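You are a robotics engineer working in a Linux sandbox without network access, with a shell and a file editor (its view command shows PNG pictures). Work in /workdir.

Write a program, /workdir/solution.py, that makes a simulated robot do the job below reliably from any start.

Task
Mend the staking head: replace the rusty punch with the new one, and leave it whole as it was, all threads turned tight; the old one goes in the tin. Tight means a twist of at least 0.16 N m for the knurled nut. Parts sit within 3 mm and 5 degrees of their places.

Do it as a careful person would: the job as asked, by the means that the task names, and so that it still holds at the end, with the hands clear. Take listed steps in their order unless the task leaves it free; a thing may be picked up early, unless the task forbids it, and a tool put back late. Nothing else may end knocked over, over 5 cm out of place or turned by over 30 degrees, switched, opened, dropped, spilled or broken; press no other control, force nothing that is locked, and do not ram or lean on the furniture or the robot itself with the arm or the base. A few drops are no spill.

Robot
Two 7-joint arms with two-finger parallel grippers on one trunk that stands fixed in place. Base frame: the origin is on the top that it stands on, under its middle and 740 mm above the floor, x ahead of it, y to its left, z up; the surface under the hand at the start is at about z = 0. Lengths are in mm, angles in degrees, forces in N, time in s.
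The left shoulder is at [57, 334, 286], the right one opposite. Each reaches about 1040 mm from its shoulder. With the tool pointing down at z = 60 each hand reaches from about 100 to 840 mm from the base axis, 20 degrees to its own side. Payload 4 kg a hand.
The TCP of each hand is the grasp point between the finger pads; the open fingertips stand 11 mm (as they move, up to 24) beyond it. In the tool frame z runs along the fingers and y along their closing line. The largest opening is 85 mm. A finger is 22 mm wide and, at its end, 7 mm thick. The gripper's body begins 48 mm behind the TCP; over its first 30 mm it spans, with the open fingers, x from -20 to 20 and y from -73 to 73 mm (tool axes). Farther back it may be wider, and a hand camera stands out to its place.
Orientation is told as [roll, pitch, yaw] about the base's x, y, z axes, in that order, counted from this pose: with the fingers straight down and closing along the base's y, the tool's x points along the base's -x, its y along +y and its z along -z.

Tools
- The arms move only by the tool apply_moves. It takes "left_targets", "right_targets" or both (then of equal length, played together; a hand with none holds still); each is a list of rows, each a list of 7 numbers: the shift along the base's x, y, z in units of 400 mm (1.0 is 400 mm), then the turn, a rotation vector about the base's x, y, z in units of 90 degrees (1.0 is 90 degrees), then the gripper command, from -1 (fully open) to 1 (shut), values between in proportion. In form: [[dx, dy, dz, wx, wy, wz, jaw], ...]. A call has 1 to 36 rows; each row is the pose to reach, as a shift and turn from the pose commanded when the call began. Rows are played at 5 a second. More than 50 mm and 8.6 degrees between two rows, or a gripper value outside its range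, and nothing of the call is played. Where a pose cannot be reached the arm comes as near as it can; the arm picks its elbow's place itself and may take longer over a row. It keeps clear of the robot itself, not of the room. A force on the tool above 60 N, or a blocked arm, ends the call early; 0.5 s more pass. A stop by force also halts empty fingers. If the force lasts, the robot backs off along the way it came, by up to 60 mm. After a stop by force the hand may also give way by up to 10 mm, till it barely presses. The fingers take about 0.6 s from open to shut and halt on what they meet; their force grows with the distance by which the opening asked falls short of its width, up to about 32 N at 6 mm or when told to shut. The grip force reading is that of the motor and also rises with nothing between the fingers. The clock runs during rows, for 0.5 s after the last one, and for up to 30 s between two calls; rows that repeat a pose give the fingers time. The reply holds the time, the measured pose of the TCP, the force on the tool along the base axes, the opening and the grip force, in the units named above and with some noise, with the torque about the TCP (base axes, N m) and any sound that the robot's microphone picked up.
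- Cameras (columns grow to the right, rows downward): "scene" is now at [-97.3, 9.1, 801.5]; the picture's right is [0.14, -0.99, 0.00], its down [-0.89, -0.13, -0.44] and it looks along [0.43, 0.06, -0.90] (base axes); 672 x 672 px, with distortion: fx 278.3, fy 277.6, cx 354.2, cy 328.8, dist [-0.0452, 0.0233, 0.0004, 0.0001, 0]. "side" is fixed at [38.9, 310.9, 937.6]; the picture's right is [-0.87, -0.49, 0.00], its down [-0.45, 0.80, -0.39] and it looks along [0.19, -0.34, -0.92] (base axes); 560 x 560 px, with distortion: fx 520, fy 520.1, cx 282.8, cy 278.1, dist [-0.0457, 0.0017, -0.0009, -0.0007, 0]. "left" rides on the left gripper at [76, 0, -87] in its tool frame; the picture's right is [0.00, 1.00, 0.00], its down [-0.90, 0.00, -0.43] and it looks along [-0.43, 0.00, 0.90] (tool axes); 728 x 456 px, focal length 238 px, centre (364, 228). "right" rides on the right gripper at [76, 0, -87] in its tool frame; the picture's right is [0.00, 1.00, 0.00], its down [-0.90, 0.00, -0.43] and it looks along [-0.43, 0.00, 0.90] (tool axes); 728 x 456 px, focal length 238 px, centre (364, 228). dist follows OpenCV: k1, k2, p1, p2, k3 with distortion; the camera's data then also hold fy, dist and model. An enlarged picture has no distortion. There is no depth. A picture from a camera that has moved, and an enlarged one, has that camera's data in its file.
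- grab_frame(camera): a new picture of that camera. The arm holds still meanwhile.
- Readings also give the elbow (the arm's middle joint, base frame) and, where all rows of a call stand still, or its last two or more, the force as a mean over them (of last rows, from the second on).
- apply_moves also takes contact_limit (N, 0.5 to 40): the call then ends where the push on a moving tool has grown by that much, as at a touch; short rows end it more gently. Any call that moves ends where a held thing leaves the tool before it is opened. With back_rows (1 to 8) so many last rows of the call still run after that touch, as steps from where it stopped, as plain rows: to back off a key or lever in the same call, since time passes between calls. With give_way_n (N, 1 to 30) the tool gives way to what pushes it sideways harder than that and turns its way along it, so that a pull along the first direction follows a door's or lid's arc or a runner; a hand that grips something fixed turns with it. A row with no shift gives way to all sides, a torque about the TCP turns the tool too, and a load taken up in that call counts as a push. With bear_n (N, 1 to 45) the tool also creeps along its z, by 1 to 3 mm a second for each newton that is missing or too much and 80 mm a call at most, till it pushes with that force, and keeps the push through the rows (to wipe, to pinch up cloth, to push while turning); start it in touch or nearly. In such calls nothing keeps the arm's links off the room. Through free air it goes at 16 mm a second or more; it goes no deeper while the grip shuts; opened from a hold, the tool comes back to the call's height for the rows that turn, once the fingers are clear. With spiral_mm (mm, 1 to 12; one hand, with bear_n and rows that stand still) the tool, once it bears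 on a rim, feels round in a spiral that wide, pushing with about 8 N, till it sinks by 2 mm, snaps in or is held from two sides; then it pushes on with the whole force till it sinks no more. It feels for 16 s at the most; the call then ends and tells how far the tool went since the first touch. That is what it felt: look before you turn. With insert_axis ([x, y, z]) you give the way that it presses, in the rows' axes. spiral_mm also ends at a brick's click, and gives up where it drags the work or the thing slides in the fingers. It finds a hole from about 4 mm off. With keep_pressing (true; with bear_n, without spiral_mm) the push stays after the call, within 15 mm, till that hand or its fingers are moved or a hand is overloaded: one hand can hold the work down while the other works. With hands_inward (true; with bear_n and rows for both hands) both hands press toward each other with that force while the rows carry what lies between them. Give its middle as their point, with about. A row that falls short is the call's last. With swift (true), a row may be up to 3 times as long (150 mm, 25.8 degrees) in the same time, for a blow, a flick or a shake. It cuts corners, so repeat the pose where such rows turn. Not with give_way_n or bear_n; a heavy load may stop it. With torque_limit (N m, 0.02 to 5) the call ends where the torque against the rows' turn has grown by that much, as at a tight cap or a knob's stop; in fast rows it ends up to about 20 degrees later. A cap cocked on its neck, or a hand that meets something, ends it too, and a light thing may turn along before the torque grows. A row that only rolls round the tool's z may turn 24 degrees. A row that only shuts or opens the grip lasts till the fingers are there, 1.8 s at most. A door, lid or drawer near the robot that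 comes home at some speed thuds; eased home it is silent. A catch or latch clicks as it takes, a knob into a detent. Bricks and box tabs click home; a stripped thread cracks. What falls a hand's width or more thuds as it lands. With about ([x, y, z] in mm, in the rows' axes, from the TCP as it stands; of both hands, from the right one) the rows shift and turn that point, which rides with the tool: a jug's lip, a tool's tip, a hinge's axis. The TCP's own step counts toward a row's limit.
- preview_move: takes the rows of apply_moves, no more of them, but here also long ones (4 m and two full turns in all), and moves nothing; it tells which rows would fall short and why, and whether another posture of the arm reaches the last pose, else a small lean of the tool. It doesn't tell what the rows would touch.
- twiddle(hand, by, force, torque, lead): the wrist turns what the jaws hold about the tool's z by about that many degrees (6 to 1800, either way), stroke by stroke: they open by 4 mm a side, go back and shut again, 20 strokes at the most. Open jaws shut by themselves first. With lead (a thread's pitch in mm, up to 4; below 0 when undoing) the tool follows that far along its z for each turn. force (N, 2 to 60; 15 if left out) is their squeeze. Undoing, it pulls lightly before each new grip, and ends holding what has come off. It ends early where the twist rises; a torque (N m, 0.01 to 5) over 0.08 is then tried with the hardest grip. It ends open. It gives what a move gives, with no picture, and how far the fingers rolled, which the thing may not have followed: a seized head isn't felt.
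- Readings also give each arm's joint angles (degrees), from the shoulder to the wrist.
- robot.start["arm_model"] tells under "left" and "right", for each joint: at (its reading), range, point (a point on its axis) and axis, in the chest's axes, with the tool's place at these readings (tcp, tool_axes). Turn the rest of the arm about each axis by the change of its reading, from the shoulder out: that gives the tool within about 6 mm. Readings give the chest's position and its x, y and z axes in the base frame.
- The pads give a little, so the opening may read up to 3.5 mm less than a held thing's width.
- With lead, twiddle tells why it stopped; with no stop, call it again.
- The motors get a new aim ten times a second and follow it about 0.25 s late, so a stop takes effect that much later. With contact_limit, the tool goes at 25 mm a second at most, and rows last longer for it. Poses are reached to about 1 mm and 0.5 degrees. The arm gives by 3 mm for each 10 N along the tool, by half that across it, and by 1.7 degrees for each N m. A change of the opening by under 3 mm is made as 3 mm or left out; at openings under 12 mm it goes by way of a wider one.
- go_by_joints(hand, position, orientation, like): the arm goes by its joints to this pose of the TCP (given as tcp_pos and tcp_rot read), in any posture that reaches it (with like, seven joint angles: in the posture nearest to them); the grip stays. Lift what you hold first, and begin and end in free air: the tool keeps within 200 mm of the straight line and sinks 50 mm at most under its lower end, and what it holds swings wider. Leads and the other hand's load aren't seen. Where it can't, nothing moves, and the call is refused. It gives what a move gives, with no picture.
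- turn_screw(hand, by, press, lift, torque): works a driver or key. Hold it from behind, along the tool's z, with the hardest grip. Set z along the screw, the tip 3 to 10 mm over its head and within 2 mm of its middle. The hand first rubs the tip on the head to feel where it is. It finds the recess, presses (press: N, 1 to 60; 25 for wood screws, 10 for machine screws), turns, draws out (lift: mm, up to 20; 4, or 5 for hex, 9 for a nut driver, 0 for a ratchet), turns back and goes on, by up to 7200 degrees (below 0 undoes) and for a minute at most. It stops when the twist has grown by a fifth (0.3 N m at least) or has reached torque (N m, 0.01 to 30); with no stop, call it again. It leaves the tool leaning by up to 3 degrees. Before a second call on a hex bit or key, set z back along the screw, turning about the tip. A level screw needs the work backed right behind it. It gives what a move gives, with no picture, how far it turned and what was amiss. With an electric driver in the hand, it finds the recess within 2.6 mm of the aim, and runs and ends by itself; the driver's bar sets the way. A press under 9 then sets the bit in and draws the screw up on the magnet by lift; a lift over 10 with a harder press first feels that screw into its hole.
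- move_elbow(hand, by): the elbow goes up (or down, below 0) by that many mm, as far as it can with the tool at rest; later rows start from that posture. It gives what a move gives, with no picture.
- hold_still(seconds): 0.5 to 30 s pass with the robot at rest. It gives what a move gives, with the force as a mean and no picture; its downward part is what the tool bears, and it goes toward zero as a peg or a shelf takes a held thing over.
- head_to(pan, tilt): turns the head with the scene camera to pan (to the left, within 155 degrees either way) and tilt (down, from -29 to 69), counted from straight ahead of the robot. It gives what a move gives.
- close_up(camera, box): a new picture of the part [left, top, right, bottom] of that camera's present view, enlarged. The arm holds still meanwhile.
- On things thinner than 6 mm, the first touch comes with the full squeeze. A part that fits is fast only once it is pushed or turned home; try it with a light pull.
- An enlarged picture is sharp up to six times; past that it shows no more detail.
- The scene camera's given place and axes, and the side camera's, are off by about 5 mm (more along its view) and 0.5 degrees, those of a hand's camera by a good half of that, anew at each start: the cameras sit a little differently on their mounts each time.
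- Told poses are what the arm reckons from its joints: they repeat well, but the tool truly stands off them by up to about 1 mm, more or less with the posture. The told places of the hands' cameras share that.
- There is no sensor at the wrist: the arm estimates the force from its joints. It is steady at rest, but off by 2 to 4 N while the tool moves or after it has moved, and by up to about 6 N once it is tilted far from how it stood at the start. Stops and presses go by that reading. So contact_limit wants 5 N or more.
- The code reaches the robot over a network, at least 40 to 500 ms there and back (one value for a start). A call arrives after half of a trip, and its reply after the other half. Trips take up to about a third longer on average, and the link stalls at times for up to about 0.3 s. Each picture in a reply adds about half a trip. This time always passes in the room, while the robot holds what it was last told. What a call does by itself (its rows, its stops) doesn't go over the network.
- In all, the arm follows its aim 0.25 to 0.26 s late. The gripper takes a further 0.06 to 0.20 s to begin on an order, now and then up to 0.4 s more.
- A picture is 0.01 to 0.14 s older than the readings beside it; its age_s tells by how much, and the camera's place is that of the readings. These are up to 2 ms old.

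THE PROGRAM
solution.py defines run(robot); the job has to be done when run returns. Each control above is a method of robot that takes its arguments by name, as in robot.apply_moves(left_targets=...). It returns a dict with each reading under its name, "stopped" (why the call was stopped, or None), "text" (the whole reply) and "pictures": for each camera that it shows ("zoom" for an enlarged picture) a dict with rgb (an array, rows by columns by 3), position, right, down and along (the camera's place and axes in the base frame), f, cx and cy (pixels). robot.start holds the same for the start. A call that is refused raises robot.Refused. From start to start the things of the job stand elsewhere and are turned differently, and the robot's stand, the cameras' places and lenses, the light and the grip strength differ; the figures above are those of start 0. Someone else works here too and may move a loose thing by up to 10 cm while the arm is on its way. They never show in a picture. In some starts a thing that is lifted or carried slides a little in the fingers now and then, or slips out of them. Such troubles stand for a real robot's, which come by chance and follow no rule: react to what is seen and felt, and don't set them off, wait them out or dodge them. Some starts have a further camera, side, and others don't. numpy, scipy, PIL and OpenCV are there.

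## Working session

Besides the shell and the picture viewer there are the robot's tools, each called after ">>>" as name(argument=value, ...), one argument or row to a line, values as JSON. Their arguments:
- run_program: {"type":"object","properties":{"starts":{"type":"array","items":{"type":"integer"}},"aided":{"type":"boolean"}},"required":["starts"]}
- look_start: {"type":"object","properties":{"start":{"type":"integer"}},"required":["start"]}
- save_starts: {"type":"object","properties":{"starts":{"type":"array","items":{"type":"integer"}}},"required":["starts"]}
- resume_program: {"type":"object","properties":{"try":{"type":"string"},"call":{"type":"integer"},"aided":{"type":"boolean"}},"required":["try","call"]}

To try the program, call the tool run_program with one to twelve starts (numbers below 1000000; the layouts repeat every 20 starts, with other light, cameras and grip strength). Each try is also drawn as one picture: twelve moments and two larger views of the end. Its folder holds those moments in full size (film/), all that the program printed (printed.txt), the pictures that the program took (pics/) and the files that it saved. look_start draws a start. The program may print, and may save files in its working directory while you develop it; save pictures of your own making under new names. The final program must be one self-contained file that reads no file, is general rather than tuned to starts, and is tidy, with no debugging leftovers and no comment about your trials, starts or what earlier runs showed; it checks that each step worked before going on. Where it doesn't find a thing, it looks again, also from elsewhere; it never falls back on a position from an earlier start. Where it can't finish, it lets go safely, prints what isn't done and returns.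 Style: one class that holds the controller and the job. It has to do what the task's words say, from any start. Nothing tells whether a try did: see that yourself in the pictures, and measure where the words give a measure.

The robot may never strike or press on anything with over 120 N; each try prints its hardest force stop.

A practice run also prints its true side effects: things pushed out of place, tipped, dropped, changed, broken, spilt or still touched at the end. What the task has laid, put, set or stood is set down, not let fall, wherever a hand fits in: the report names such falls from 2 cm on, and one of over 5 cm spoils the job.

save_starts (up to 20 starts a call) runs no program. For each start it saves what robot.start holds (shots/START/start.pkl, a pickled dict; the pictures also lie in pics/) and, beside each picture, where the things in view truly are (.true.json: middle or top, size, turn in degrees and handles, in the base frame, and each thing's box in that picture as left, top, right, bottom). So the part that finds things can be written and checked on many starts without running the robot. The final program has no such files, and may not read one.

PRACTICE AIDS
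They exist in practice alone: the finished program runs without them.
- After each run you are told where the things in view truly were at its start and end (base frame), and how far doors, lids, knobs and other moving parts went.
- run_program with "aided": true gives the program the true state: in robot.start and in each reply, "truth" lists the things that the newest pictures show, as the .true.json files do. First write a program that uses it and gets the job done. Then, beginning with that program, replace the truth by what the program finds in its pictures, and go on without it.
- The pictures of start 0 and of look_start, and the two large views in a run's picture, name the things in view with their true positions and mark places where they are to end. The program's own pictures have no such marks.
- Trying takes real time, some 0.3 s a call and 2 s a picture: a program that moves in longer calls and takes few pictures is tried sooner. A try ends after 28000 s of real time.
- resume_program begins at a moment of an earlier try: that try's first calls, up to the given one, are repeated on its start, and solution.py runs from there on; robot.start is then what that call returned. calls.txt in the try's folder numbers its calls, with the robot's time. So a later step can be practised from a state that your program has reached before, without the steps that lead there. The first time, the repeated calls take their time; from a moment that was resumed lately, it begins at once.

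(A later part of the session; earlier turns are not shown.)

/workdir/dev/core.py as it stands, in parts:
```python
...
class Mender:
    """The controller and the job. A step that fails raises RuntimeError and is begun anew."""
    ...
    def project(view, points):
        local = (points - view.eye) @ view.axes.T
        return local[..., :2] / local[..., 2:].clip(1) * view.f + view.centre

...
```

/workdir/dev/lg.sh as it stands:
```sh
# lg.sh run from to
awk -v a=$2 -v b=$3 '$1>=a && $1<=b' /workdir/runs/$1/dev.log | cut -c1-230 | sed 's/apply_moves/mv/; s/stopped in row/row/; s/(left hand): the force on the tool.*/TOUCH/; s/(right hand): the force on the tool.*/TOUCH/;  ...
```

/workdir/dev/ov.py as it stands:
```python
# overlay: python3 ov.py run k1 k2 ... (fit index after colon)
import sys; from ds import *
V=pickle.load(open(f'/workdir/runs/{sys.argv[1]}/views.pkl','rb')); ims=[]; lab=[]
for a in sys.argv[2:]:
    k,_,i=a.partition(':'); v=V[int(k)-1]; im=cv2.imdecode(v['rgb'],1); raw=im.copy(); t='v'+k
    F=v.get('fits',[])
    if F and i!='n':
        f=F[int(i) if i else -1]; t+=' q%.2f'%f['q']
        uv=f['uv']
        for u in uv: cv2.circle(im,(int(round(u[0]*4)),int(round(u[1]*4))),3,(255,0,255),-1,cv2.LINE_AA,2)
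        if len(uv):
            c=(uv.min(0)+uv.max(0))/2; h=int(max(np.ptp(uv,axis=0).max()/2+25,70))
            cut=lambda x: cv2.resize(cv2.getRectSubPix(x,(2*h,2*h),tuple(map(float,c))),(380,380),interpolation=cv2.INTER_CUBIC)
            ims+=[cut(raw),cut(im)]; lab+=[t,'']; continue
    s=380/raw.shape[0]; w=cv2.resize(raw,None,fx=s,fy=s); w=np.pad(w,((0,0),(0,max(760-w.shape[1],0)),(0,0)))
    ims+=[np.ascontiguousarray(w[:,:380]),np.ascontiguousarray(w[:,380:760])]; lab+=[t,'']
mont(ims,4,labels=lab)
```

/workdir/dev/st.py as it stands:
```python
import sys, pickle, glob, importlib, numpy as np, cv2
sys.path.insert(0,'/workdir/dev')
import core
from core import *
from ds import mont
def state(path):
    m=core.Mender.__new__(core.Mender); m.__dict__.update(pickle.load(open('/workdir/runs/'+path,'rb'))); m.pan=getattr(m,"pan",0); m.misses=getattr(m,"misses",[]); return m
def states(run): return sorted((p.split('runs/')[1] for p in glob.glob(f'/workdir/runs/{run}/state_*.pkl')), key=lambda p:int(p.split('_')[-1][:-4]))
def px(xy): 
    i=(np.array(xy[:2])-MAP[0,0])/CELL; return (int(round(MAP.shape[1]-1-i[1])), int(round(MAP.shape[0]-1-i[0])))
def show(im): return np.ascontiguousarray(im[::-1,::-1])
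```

```bash
cd /workdir; sh dev/lg.sh 031_start115 121 300 | grep -v "  fit" | grep -v "preview" | grep -B6 -A3 "w 0.0\|found" | grep -v "^--" | cut -c1-170 | head -64
```

```text
122 t271 l hold_still [165.8,-127.4,201.7,146.8,0.2] w 0.0 F [2.8,1.5,-1.0] {'seconds': 2}  
122 t271 l mv RAISED the rusty punch left the fingers
123 t272 l mv [165.8,-127.4,201.7,146.8,0.2] w 31.8 F [2.8,1.5,-1.0]   
125 t277 l mv [379.9,470.5,380.4,-156.5,-0.3] w 31.8 F [0.9,0.6,-2.2]   
134 t292 l mv [241.0,-4.3,204.2,30.2,0.2] w 70.0 F [1.4,-1.1,-2.4]   
134 t292 l   went cost 9 (best 9) opening 70
135 t292 l sightings v20 rusty punch [[228.0,-70,0.0],[248.0,-68.0,0.0],[295.0,-29.0,14.0],[299.0,18.0,14.0]] ([240,-69.0,5.0],97.0,90)
137 t296 l mv [228.4,-69.2,204.2,119.6,-0.6] w 70.0 F [2.8,1.0,-1.7]   
138 t297 l mv [227.5,-70.2,203.8,120,0.1] w 70.0 F [1.7,0.4,-1.3]   
138 t297 l   went cost 42 (best 42) opening 70
139 t297 l found [239.8 -69.1   4.9] [ 0.99  0.12 -0.  ] ([240,-69.0,5.0],97.0,90)
141 t305 l mv [240.9,-78.1,189.7,96.8,-29.8] w 70.0 F [0.6,-0.2,-1.6]   
142 t306 l mv [240.5,-77.7,80.8,96.8,-30.0] w 66.8 F [1.3,-1.0,-0.4]   
142 t306 l   went cost 192 (best 192) opening 67
149 t322 l mv [240.4,-80.2,188.8,-122.9,24.5] w 66.8 F [2.6,1.0,-0.4]   
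150 t324 l mv [242.3,-81.2,190.1,-83.3,39.7] w 66.8 F [0.2,-0.2,-1.2]   
151 t325 l mv [240.7,-80.7,80.6,-83.4,40.2] w 66.8 F [0.9,0.2,-1.0]   
151 t325 l   went cost 384 (best 384) opening 67
153 t327 l mv [241.8,-80.6,80.8,-83.3,40.1] w 66.8 F [0.3,-0.1,-0.4]   
154 t330 l mv [241.7,-82.2,25.1,-82.7,40.0] w 67.2 F [0.5,-1.1,4.3] {'cl': 8}  
156 t333 l mv [240.1,-85.5,27.0,-82.8,39.6] w 0.0 F [0.4,-7.2,7.6]   
157 t335 l mv [240,-86.6,27.4,-82.8,39.6] w 31.8 F [0.5,-1.5,-1.1]   
158 t338 l mv [241.4,-81.3,183.3,-82.8,39.9] w 31.8 F [-0.2,0.6,-4.1]   
159 t338 l mv [240.9,-80.8,188.4,-82.7,40.1] w 31.8 F [1.5,-1.2,-3.7]   
182 t381 l mv [295.8,-28.9,204.2,120,0.2] w 70.0 F [0.7,-1.7,-1.2]   
183 t382 l mv [294.4,-28.8,204.0,120,-0.1] w 70.0 F [0.3,-1.3,-1.1]   
183 t382 l   went cost 0 (best 0) opening 70
186 t388 l mv [298.5,17.3,204.0,120.1,0.0] w 70.0 F [0.9,-2.1,-2.9]   
187 t389 l mv [299.7,17.9,203.8,120.1,-0.2] w 70.0 F [1.2,-1.7,-0.5]   
187 t389 l   went cost 1 (best 1) opening 70
188 t389 l found [240.2 -68.5   4.9] [ 1.    0.08 -0.  ] ([240,-68.0,5.0],95.0,90)
190 t396 l mv [241.5,-76.9,188.6,94.4,-30.0] w 70.0 F [-0.4,-1.0,-0.3]   
191 t398 l mv [239.7,-77.6,82.1,94.7,-30.0] w 66.8 F [0.1,0,-0.7]   
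191 t398 l   went cost 642 (best 642) opening 67
198 t413 l mv [241.7,-79.0,189.0,-45.4,24.3] w 66.8 F [-0.7,-1.2,-2.4]   
199 t414 l mv [241.6,-80.3,189.9,-84.5,40.1] w 66.8 F [0.6,0,-2.3]   
200 t416 l mv [240.6,-80.3,79.6,-85.5,39.9] w 66.8 F [2.0,-1.0,-0.3]   
200 t416 l   went cost 822 (best 822) opening 67
202 t418 l mv [240.5,-80.7,81.7,-85.1,40.1] w 66.8 F [-0.8,-0.2,-2.5]   
203 t422 l mv [241.5,-81.7,25.0,-84.7,39.9] w 67.2 F [0.3,-2.5,2.3] {'cl': 8}  
205 t424 l mv [242.3,-84.4,28.0,-85.2,39.6] w 0.0 F [3.3,-5.6,7.6]   
206 t426 l mv [241.7,-85.1,28.5,-85.2,39.6] w 31.8 F [1.1,-2.5,-2.7]   
207 t428 l mv [241.3,-80.1,182.4,-85.2,39.5] w 31.8 F [1.1,-1.0,-3.6]   
208 t429 l mv [241.1,-80.2,188.3,-85.2,39.6] w 31.8 F [1.1,0.8,-3.0]   
243 t487 l mv [129.0,-187.9,203.6,119.9,0.2] w 70.0 F [1.8,0.5,-1.6]   
243 t487 l   went cost 2 (best 2) opening 70
246 t491 l mv [300.5,-2.8,204.4,120.3,0.2] w 70.0 F [2.4,-0.6,-0.2]   
247 t492 l mv [301.4,-3.9,204.3,119.7,-0.1] w 70.0 F [0.3,-0.9,-0.9]   
247 t492 l   went cost 1 (best 1) opening 70
248 t492 l sightings v47 rusty punch [[224.0,-68.0,0.0],[164.0,-133.0,4.0],[170,-176.0,4.0],[66.0,-138.0,0.0]] ([240,-68.0,5.0],94.0,90)
249 t492 l found [240. -68.   5.] [1.   0.07 0.  ] ([240,-68.0,5.0],94.0,90)
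251 t503 l mv [240.1,-75.9,189.5,-85.8,20.1] w 70.0 F [3.0,1.3,-0.1]   
252 t505 l mv [241.3,-75.8,82.2,-85.9,19.9] w 66.8 F [3.7,-1.4,-1.5]   
252 t505 l   went cost 1035 (best 1035) opening 67
278 t552 l mv [240.5,-78.3,189.7,-45.6,28.0] w 66.8 F [0.4,-1.6,-1.8]   
279 t554 l mv [241.5,-78.8,190.5,-85.8,40.0] w 66.8 F [0.9,-0.7,-2.7]   
280 t556 l mv [240.5,-80.2,79.6,-85.6,40.0] w 66.8 F [-0.1,-0.9,-1.5]   
280 t556 l   went cost 1569 (best 1534) opening 67
282 t557 l mv [240.6,-80.1,81.4,-86.1,39.9] w 66.8 F [-0.4,-0.4,-1.4]   
283 t561 l mv [241.2,-81.7,24.6,-85.2,39.9] w 67.2 F [-0.3,0,4.6] {'cl': 8}  
285 t564 l mv [239.9,-85.2,27.7,-85.6,39.4] w 0.0 F [-0.6,-7.4,6.7]   
286 t565 l mv [239.9,-85.7,27.9,-85.6,39.3] w 31.8 F [0.4,-2.7,-2.2]   
287 t568 l mv [240.7,-80.7,182.8,-85.5,39.7] w 31.8 F [-0.1,0.2,-3.0]   
288 t569 l mv [240.6,-80.4,188.6,-85.5,39.9] w 31.8 F [-0.6,-1.0,-3.4]   
```

```bash
cd /workdir; sh dev/lg.sh 031_start117 177 450 | grep "found\|sightings\|RAISED\|ROOM" | cut -c1-170 | head -30; sh dev/lg.sh 031_start112 109 200 | grep -v "  fit" | grep -v "preview" | grep -B5 -A1 "w 0.0\|found" | cut -c1-170 | tail -22
```

```text
178 t355 l mv RAISED the new punch left the fingers
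192 t378 l sightings v33 new punch [[178.0,-147.0,16.0],[230,-474.0,0.0],[354.0,-2.0,14.0],[176.0,104.0,0.0]] ([73.0,0,5.0],-45.0,90)
212 t406 r found [345.2  -8.8  38. ] [0. 0. 1.] ([73.0,0,5.0],-45.0,90)
230 t438 r sightings v41 new punch [[178.0,-147.0,16.0],[354.0,-2.0,14.0],[230,-474.0,0.0],[176.0,104.0,0.0]] ([73.0,0,5.0],-45.0,90)
255 t475 r sightings v49 new punch [[199.0,-118.0,16.0],[189.0,-175.0,16.0],[154.0,-108.0,16.0],[144.0,-167.0,16.0]] ([73.0,0,5.0],-45.0,90)
263 t493 r sightings v54 new punch [[242.0,3.0,14.0],[330,-118.0,0.0],[418.0,-124.0,0.0],[498.0,94.0,0.0]] ([73.0,0,5.0],-45.0,90)
271 t501 r sightings v59 new punch [[156.0,-110,16.0],[257.0,-50,14.0],[246.0,-10,14.0],[78.0,0,0.0]] ([73.0,0,5.0],-45.0,90)
279 t516 r sightings v64 new punch [[200,-120,16.0],[153.0,-108.0,16.0],[320,37.0,14.0],[92.0,-146.0,0.0]] ([73.0,0,5.0],-45.0,90)
287 t528 r sightings v69 new punch [[372.0,116.0,0.0],[162.0,238.0,0.0],[498.0,88.0,0.0],[450,76.0,0.0]] ([73.0,0,5.0],-45.0,90)
295 t536 r sightings v74 new punch [[154.0,-112.0,16.0],[201.0,-121.0,16.0],[60,-10,0.0],[148.0,-168.0,16.0]] ([73.0,0,5.0],-45.0,90)
303 t555 r sightings v79 new punch [[228.0,-146.0,0.0],[311.0,-30,14.0],[173.0,-114.0,16.0],[420,-66.0,0.0]] ([73.0,0,5.0],-45.0,90)
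306 t555 r found [ 166.6 -101.4   21. ] [ 0.98 -0.18  0.  ] ([73.0,0,5.0],-45.0,90)
322 t587 r sightings v84 new punch [[178.0,-145.0,16.0],[356.0,-2.0,14.0],[230,-474.0,0.0],[176.0,104.0,0.0]] ([73.0,0,5.0],-45.0,90)
350 t628 r sightings v92 new punch [[199.0,-118.0,16.0],[189.0,-175.0,16.0],[154.0,-108.0,16.0],[142.0,-167.0,16.0]] ([73.0,0,5.0],-45.0,90)
358 t651 r sightings v97 new punch [[242.0,3.0,14.0],[328.0,-116.0,0.0],[418.0,-124.0,0.0],[317.0,-25.0,14.0]] ([73.0,0,5.0],-45.0,90)
366 t664 r sightings v102 new punch [[156.0,-110,16.0],[257.0,-50,14.0],[246.0,-12.0,14.0],[136.0,-2.0,0.0]] ([73.0,0,5.0],-45.0,90)
374 t682 r sightings v107 new punch [[200,-118.0,16.0],[153.0,-108.0,16.0],[283.0,-30,14.0],[320,37.0,14.0]] ([73.0,0,5.0],-45.0,90)
382 t700 r sightings v112 new punch [[372.0,114.0,0.0],[162.0,236.0,0.0],[500,92.0,0.0],[450,76.0,0.0]] ([73.0,0,5.0],-45.0,90)
390 t708 r sightings v117 new punch [[154.0,-112.0,16.0],[201.0,-121.0,16.0],[60,-10,0.0],[192.0,-178.0,16.0]] ([73.0,0,5.0],-45.0,90)
398 t727 r sightings v122 new punch [[232.0,-146.0,0.0],[177.0,-114.0,16.0],[420,-66.0,0.0],[311.0,-30,14.0]] ([73.0,0,5.0],-45.0,90)
414 t754 r sightings v128 new punch [[178.0,-147.0,16.0],[230,-474.0,0.0],[356.0,-2.0,14.0],[176.0,104.0,0.0]] ([73.0,0,5.0],-45.0,90)
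439 t795 r sightings v136 new punch [[199.0,-118.0,16.0],[189.0,-175.0,16.0],[154.0,-108.0,16.0],[142.0,-165.0,16.0]] ([73.0,0,5.0],-45.0,90)
441 t795 r found [ 200.  -166.3   18.8] [0.25 0.77 0.59] ([73.0,0,5.0],-45.0,90)
--
122 t270 r   went cost 9 (best 9) opening 70
123 t270 r sightings v17 rusty punch [[267.0,49.0,14.0],[273.0,69.0,14.0],[240,255.0,4.0],[354.0,43.0,14.0]] ([269.0,62.0,19.0],161.0,90)
125 t274 r mv [268.2,48.4,203.8,-119.6,-0.1] w 70.0 F [0.2,-0.4,0.0]   
126 t275 r mv [267.3,49.3,203.8,-120.2,0.3] w 70.0 F [0.1,0.8,0.0]   
126 t275 r   went cost 46 (best 46) opening 70
127 t275 r found [269.   61.5  19. ] [0.32 0.95 0.  ] ([269.0,62.0,19.0],161.0,90)
129 t283 r mv [252.1,67.6,189.2,161.4,59.7] w 70.0 F [0.6,-0.8,-1.4]   
130 t284 r mv [253.5,66.6,91.7,161.7,60.0] w 66.8 F [-0.2,-0.7,-1.2]   
130 t284 r   went cost 131 (best 131) opening 67
132 t285 r mv [252.4,67.2,92.2,161.1,60.2] w 66.8 F [1.1,-1.0,-0.8]   
133 t289 r mv [253.6,66.6,33.9,161.7,59.9] w 66.8 F [1.4,-1.0,-1.2] {'cl': 8}  
135 t292 r mv [254.7,66.2,36.2,161.4,60.1] w 0.0 F [1.6,-0.4,4.7]   
136 t293 r mv [255.4,67.4,36.1,161.4,60.0] w 32.4 F [3.4,1.6,-0.8]   
--
150 t318 r   went cost 9 (best 9) opening 70
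151 t318 r sightings v24 rusty punch [[326.0,65.0,14.0],[242.0,295.0,4.0],[238.0,229.0,4.0],[232.0,199.0,4.0]] ([326.0,69.0,19.0],168.0,90)
153 t322 r mv [326.3,65.2,204.1,-119.7,-0.3] w 70.0 F [0.5,0.6,-0.6]   
154 t323 r mv [326.7,64.4,203.6,-120.4,0.2] w 70.0 F [0.7,1.3,-0.1]   
154 t323 r   went cost 0 (best 0) opening 70
155 t323 r found [326.   68.9  19. ] [0.2  0.98 0.  ] ([326.0,69.0,19.0],168.0,90)
157 t331 r mv [324.8,66.1,190.6,-101.6,-15.0] w 70.0 F [1.4,0.7,-0.1]   
```

```bash
cd /workdir/dev; cat lv.py | head -20; timeout 100 python3 ov.py 031_start117 59:n 74:n 2>&1 | tail -3; grep -n "^27[1-9] \|^29[5-9] \|^30[0-2] " ../runs/031_start117/dev.log | grep -v "  fit" | cut -c1-150 | head
```

```text
from st import *
class V:
    def __init__(s,run): s.d=pickle.load(open(f'/workdir/runs/{run}/views.pkl','rb'))
    def __len__(s): return len(s.d)
    def __getitem__(s,i):
        v=Record(**s.d[i]); v.rgb=cv2.imdecode(v.rgb,1); v.near=None; v.enough=30; return v
390:271 t501 r sightings v59 new punch [[156.0, -110.0, 16.0], [257.0, -50.0, 14.0], [246.0, -10.0, 14.0], [78.0, 0.0, 0.0]] ([73.0, 0.0, 5.0], -45.0,
425:277 t515 r apply_moves [230.9, 18.2, 204.2, -89.9, 0.1] w 69.8 F [0.2, -1.1, -0.2] J7 12.3   
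426:278 t516 r apply_moves [231.9, 18.0, 204.2, -89.9, 0.2] w 69.8 F [-0.1, -0.7, 0.0] J7 12.4   
427:278 t516 r   went cost 3 (best 3) opening 70
428:279 t516 r sightings v64 new punch [[200.0, -120.0, 16.0], [153.0, -108.0, 16.0], [320.0, 37.0, 14.0], [92.0, -146.0, 0.0]] ([73.0, 0.0, 5.0], -45
483:295 t536 r sightings v74 new punch [[154.0, -112.0, 16.0], [201.0, -121.0, 16.0], [60.0, -10.0, 0.0], [148.0, -168.0, 16.0]] ([73.0, 0.0, 5.0], -4
520:301 t553 r apply_moves [92.3, 17.7, 204.4, -89.8, 0.2] w 69.8 F [-0.2, -0.2, 0.5] J7 -6.8   
521:302 t555 r apply_moves [91.5, 18.7, 204.4, -90.3, 0.1] w 69.8 F [0.5, -0.7, 0.5] J7 -6.8   
522:302 t555 r   went cost 29 (best 29) opening 70
```

View /tmp/m.png

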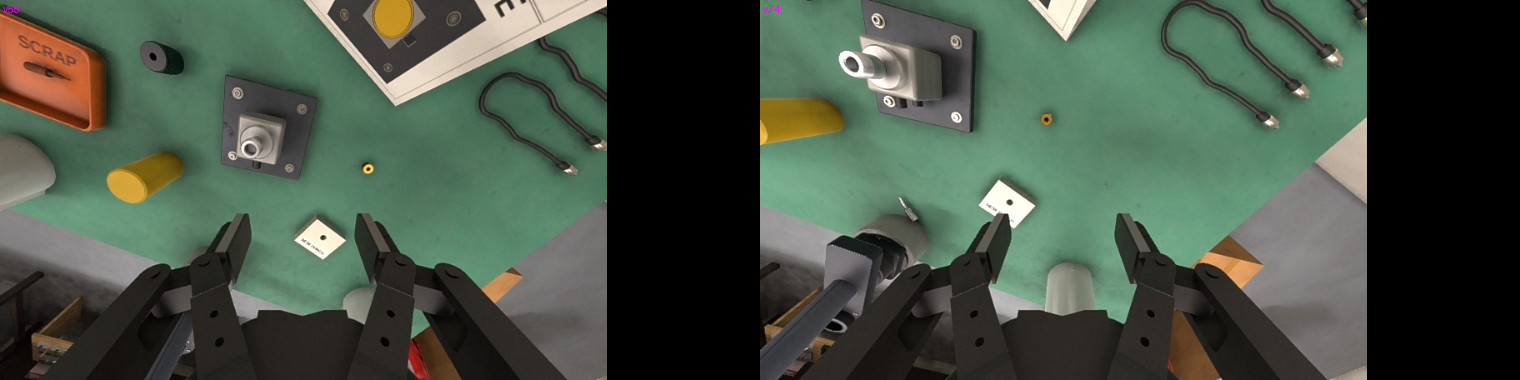

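```bash
cd /workdir/dev; cat > t15.py <<'EOF'
import sys; from lv import *
M=Mender
def draw(v,im,s):
    def P(p): return np.int32(np.round((M.project(v,np.array(p,float))+0.5)*s))
    def ring(r,z,c): cv2.polylines(im,[P([(r*np.cos(a),r*np.sin(a),z) for a in np.linspace(0,2*np.pi,60)])],True,c,1,cv2.LINE_AA)
    ring(R,0,(255,0,255)); ring(R,H,(255,0,255))
    for z in (Z0,Z1): cv2.polylines(im,[P([(X1,W,z),(X1,-W,z),(X0,-W,z),(X0,W,z)])],True,(255,255,0),1,cv2.LINE_AA)
R,H,X0,X1,W,Z0,Z1=map(float,sys.argv[1].split(','))
ims=[]
for a in sys.argv[2:]:
    run,k=a.split(':'); v=V(run)[int(k)-1]; s=4
    im=cv2.resize(v.rgb,None,fx=s,fy=s,interpolation=cv2.INTER_CUBIC); im=np.uint8(255*(im/255.)**0.7); draw(v,im,s)
    c=(M.project(v,np.array([10,0,55.]))+0.5)*s; h=int(95*v.f/np.linalg.norm(v.eye-[10,0,55])*s*1.5)
    ims.append(cv2.resize(cv2.getRectSubPix(im,(2*h,2*h),tuple(map(float,c))),(500,500),interpolation=cv2.INTER_AREA))
while len(ims)%3: ims.append(ims[0]*0)
cv2.imwrite('/tmp/m.png',np.vstack([np.hstack(ims[i:i+3]) for i in range(0,len(ims),3)])[...,::-1])
EOF
cat > t16.py <<'EOF'
import sys; from lv import *
for run in sys.argv[1:]:
    vs=V(run); seen=set()
    for i,d in enumerate(vs.d):
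        if d['tool'] is None or abs(d['f']-238)>20: continue
        v=Record(**d); u=Mender.project(v,np.array([[0,0,20.],[50,0,110]]))
        key=tuple(np.int32(v.eye/30))
        if key in seen: continue
        seen.add(key)
        if (u[:,0]>40).all() and (u[:,0]<690).all() and (u[:,1]>30).all() and (u[:,1]<380).all(): print(run,i+1,np.int32(v.eye),np.int32(u).tolist())
EOF
timeout 200 python3 t16.py 031_start117 029_start111 028_start68 031_start114 | head -30
```

```text
031_start117 54 [330 145 297] [[228, 318], [221, 361]]
031_start117 59 [359  -2 297] [[252, 326], [233, 360]]
031_start117 64 [232  96 298] [[174, 200], [158, 233]]
031_start117 74 [ 359 -142  296] [[160, 290], [103, 316]]
031_start117 79 [ 92  96 298] [[290, 201], [317, 234]]
031_start117 178 [131  85 297] [[309, 231], [333, 251]]
029_start111 21 [277 157 285] [[257, 315], [258, 360]]
029_start111 26 [179 226 286] [[238, 288], [244, 344]]
029_start111 31 [245  70 286] [[320, 302], [327, 332]]
029_start111 36 [117 166 287] [[273, 254], [293, 303]]
029_start111 51 [246 -70 286] [[224, 261], [188, 276]]
029_start111 56 [ 79 166 288] [[304, 254], [334, 303]]
029_start111 147 [178 -33 286] [[175, 75], [152, 52]]
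028_start68 26 [166 267 290] [[254, 310], [264, 367]]
031_start114 38 [364  99 290] [[187, 310], [165, 353]]
031_start114 43 [302 159 291] [[244, 321], [242, 366]]
031_start114 48 [338 -25 291] [[347, 342], [341, 378]]
031_start114 53 [244  99 291] [[248, 277], [247, 312]]
031_start114 63 [ 330 -128  290] [[168, 286], [112, 311]]
031_start114 68 [119  99 291] [[321, 239], [351, 262]]
031_start114 106 [ 329 -128  290] [[168, 286], [112, 310]]
031_start114 111 [120  99 291] [[322, 239], [352, 261]]
```

```bash
cd /workdir/dev; timeout 200 python3 t15.py 47,40,-30,50,28,85,115 031_start117:64 031_start117:74 031_start117:79 029_start111:147 029_start111:36 031_start114:63
```

```text
(no output)
```

View /tmp/m.png

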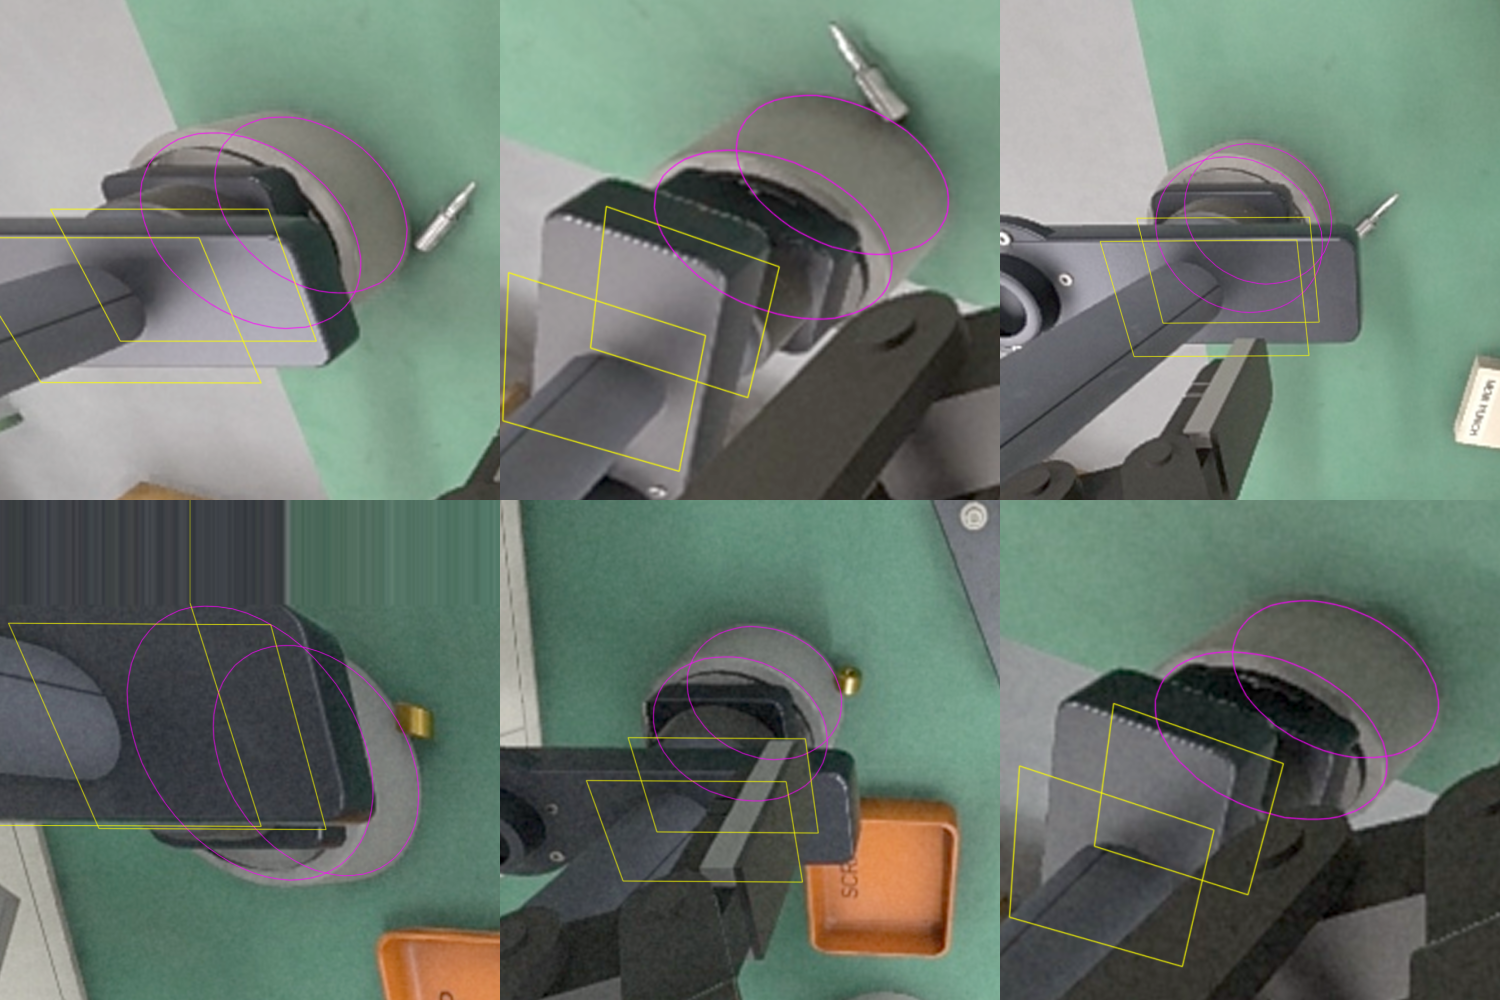

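```bash
cd /workdir/dev; timeout 200 python3 t15.py 47.5,45,-30,73,25,84,108 031_start117:64 031_start117:74 029_start111:36; for r in 031_start117 031_start114 031_start115 029_start111 028_start68; do echo $r $(ls ../runs/$r | grep state | sed 's/state_//; s/.pkl//' | sort -n | tr '\n' ' '); grep "left the fingers\|=====" ../runs/$r/dev.log | cut -c1-80 | tail -4; done; cat f_move.py | head -20
```

```text
031_start117 27 44 82 128 153 936
128 t273 r ===== put the rusty punch in the tin
153 t311 r ===== fit the new punch
178 t355 l apply_moves RAISED the new punch left the fingers
936 t1687 r ===== take the hands away
031_start114 26 43 81 464
43 t69 r ===== take off the knurled nut
81 t209 r ===== take off the brass collar
92 t228 r apply_moves RAISED the brass collar left the fingers
464 t750 r ===== take the hands away
031_start115 27 44 82 99 469
82 t207 r ===== take off the brass collar
99 t233 r ===== put the rusty punch in the tin
122 t271 l apply_moves RAISED the rusty punch left the fingers
469 t1026 l ===== take the hands away
029_start111 23 40 78 458
40 t58 r ===== take off the knurled nut
78 t198 r ===== take off the brass collar
89 t216 r apply_moves RAISED the brass collar left the fingers
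458 t678 r ===== take the hands away
028_start68 27 44 82 131 156 407
131 t292 r ===== put the rusty punch in the tin
156 t329 r ===== fit the new punch
180 t371 l apply_moves RAISED the new punch left the fingers
407 t695 l ===== take the hands away
class F(Dev):
    def run(self):
        self.rng = np.random.default_rng(int(abs(sum(self.robot.start['left_tcp_pos']) * 1000 + self.robot.start['pictures']['left']['rgb'].sum())))
        self.when = self.rng.choice(['take off the ' + NUT, 'take off the ' + COLLAR, 'fit the ' + COLLAR, 'fit the ' + CAP, 'put the'])
        super().run()
    def shift(self, at):
        while True:
            d = self.rng.uniform(25, 98) * self.heading(self.rng.uniform(0, 360))
            if np.linalg.norm(at[:2] + d[:2]) > 150 and at[0] + d[0] > 70: return d
    def attempt(self, title, step, arguments):
        if title.startswith('put the'):
            d = self.shift(self.tin.at); self.tin.at = self.tin.at + d[:2]; print('BELIEF tin', d.round())
        if title == 'fit the ' + NEW:
            d = self.shift(self.block.at); self.block.at = self.block.at + d[:2]; self.places[NEW] = (self.places[NEW][0] + d, LEVEL); print('BELIEF block', d.round())
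        if title.startswith(self.when):
            d = self.shift(self.head); self.head = self.head + d; print('BELIEF head', title, d.round())
            for p in self.stack:
                if self.places.get(p): self.places[p] = (self.places[p][0] + d, LEVEL)
        return super().attempt(title, step, arguments)
DEV = F
```

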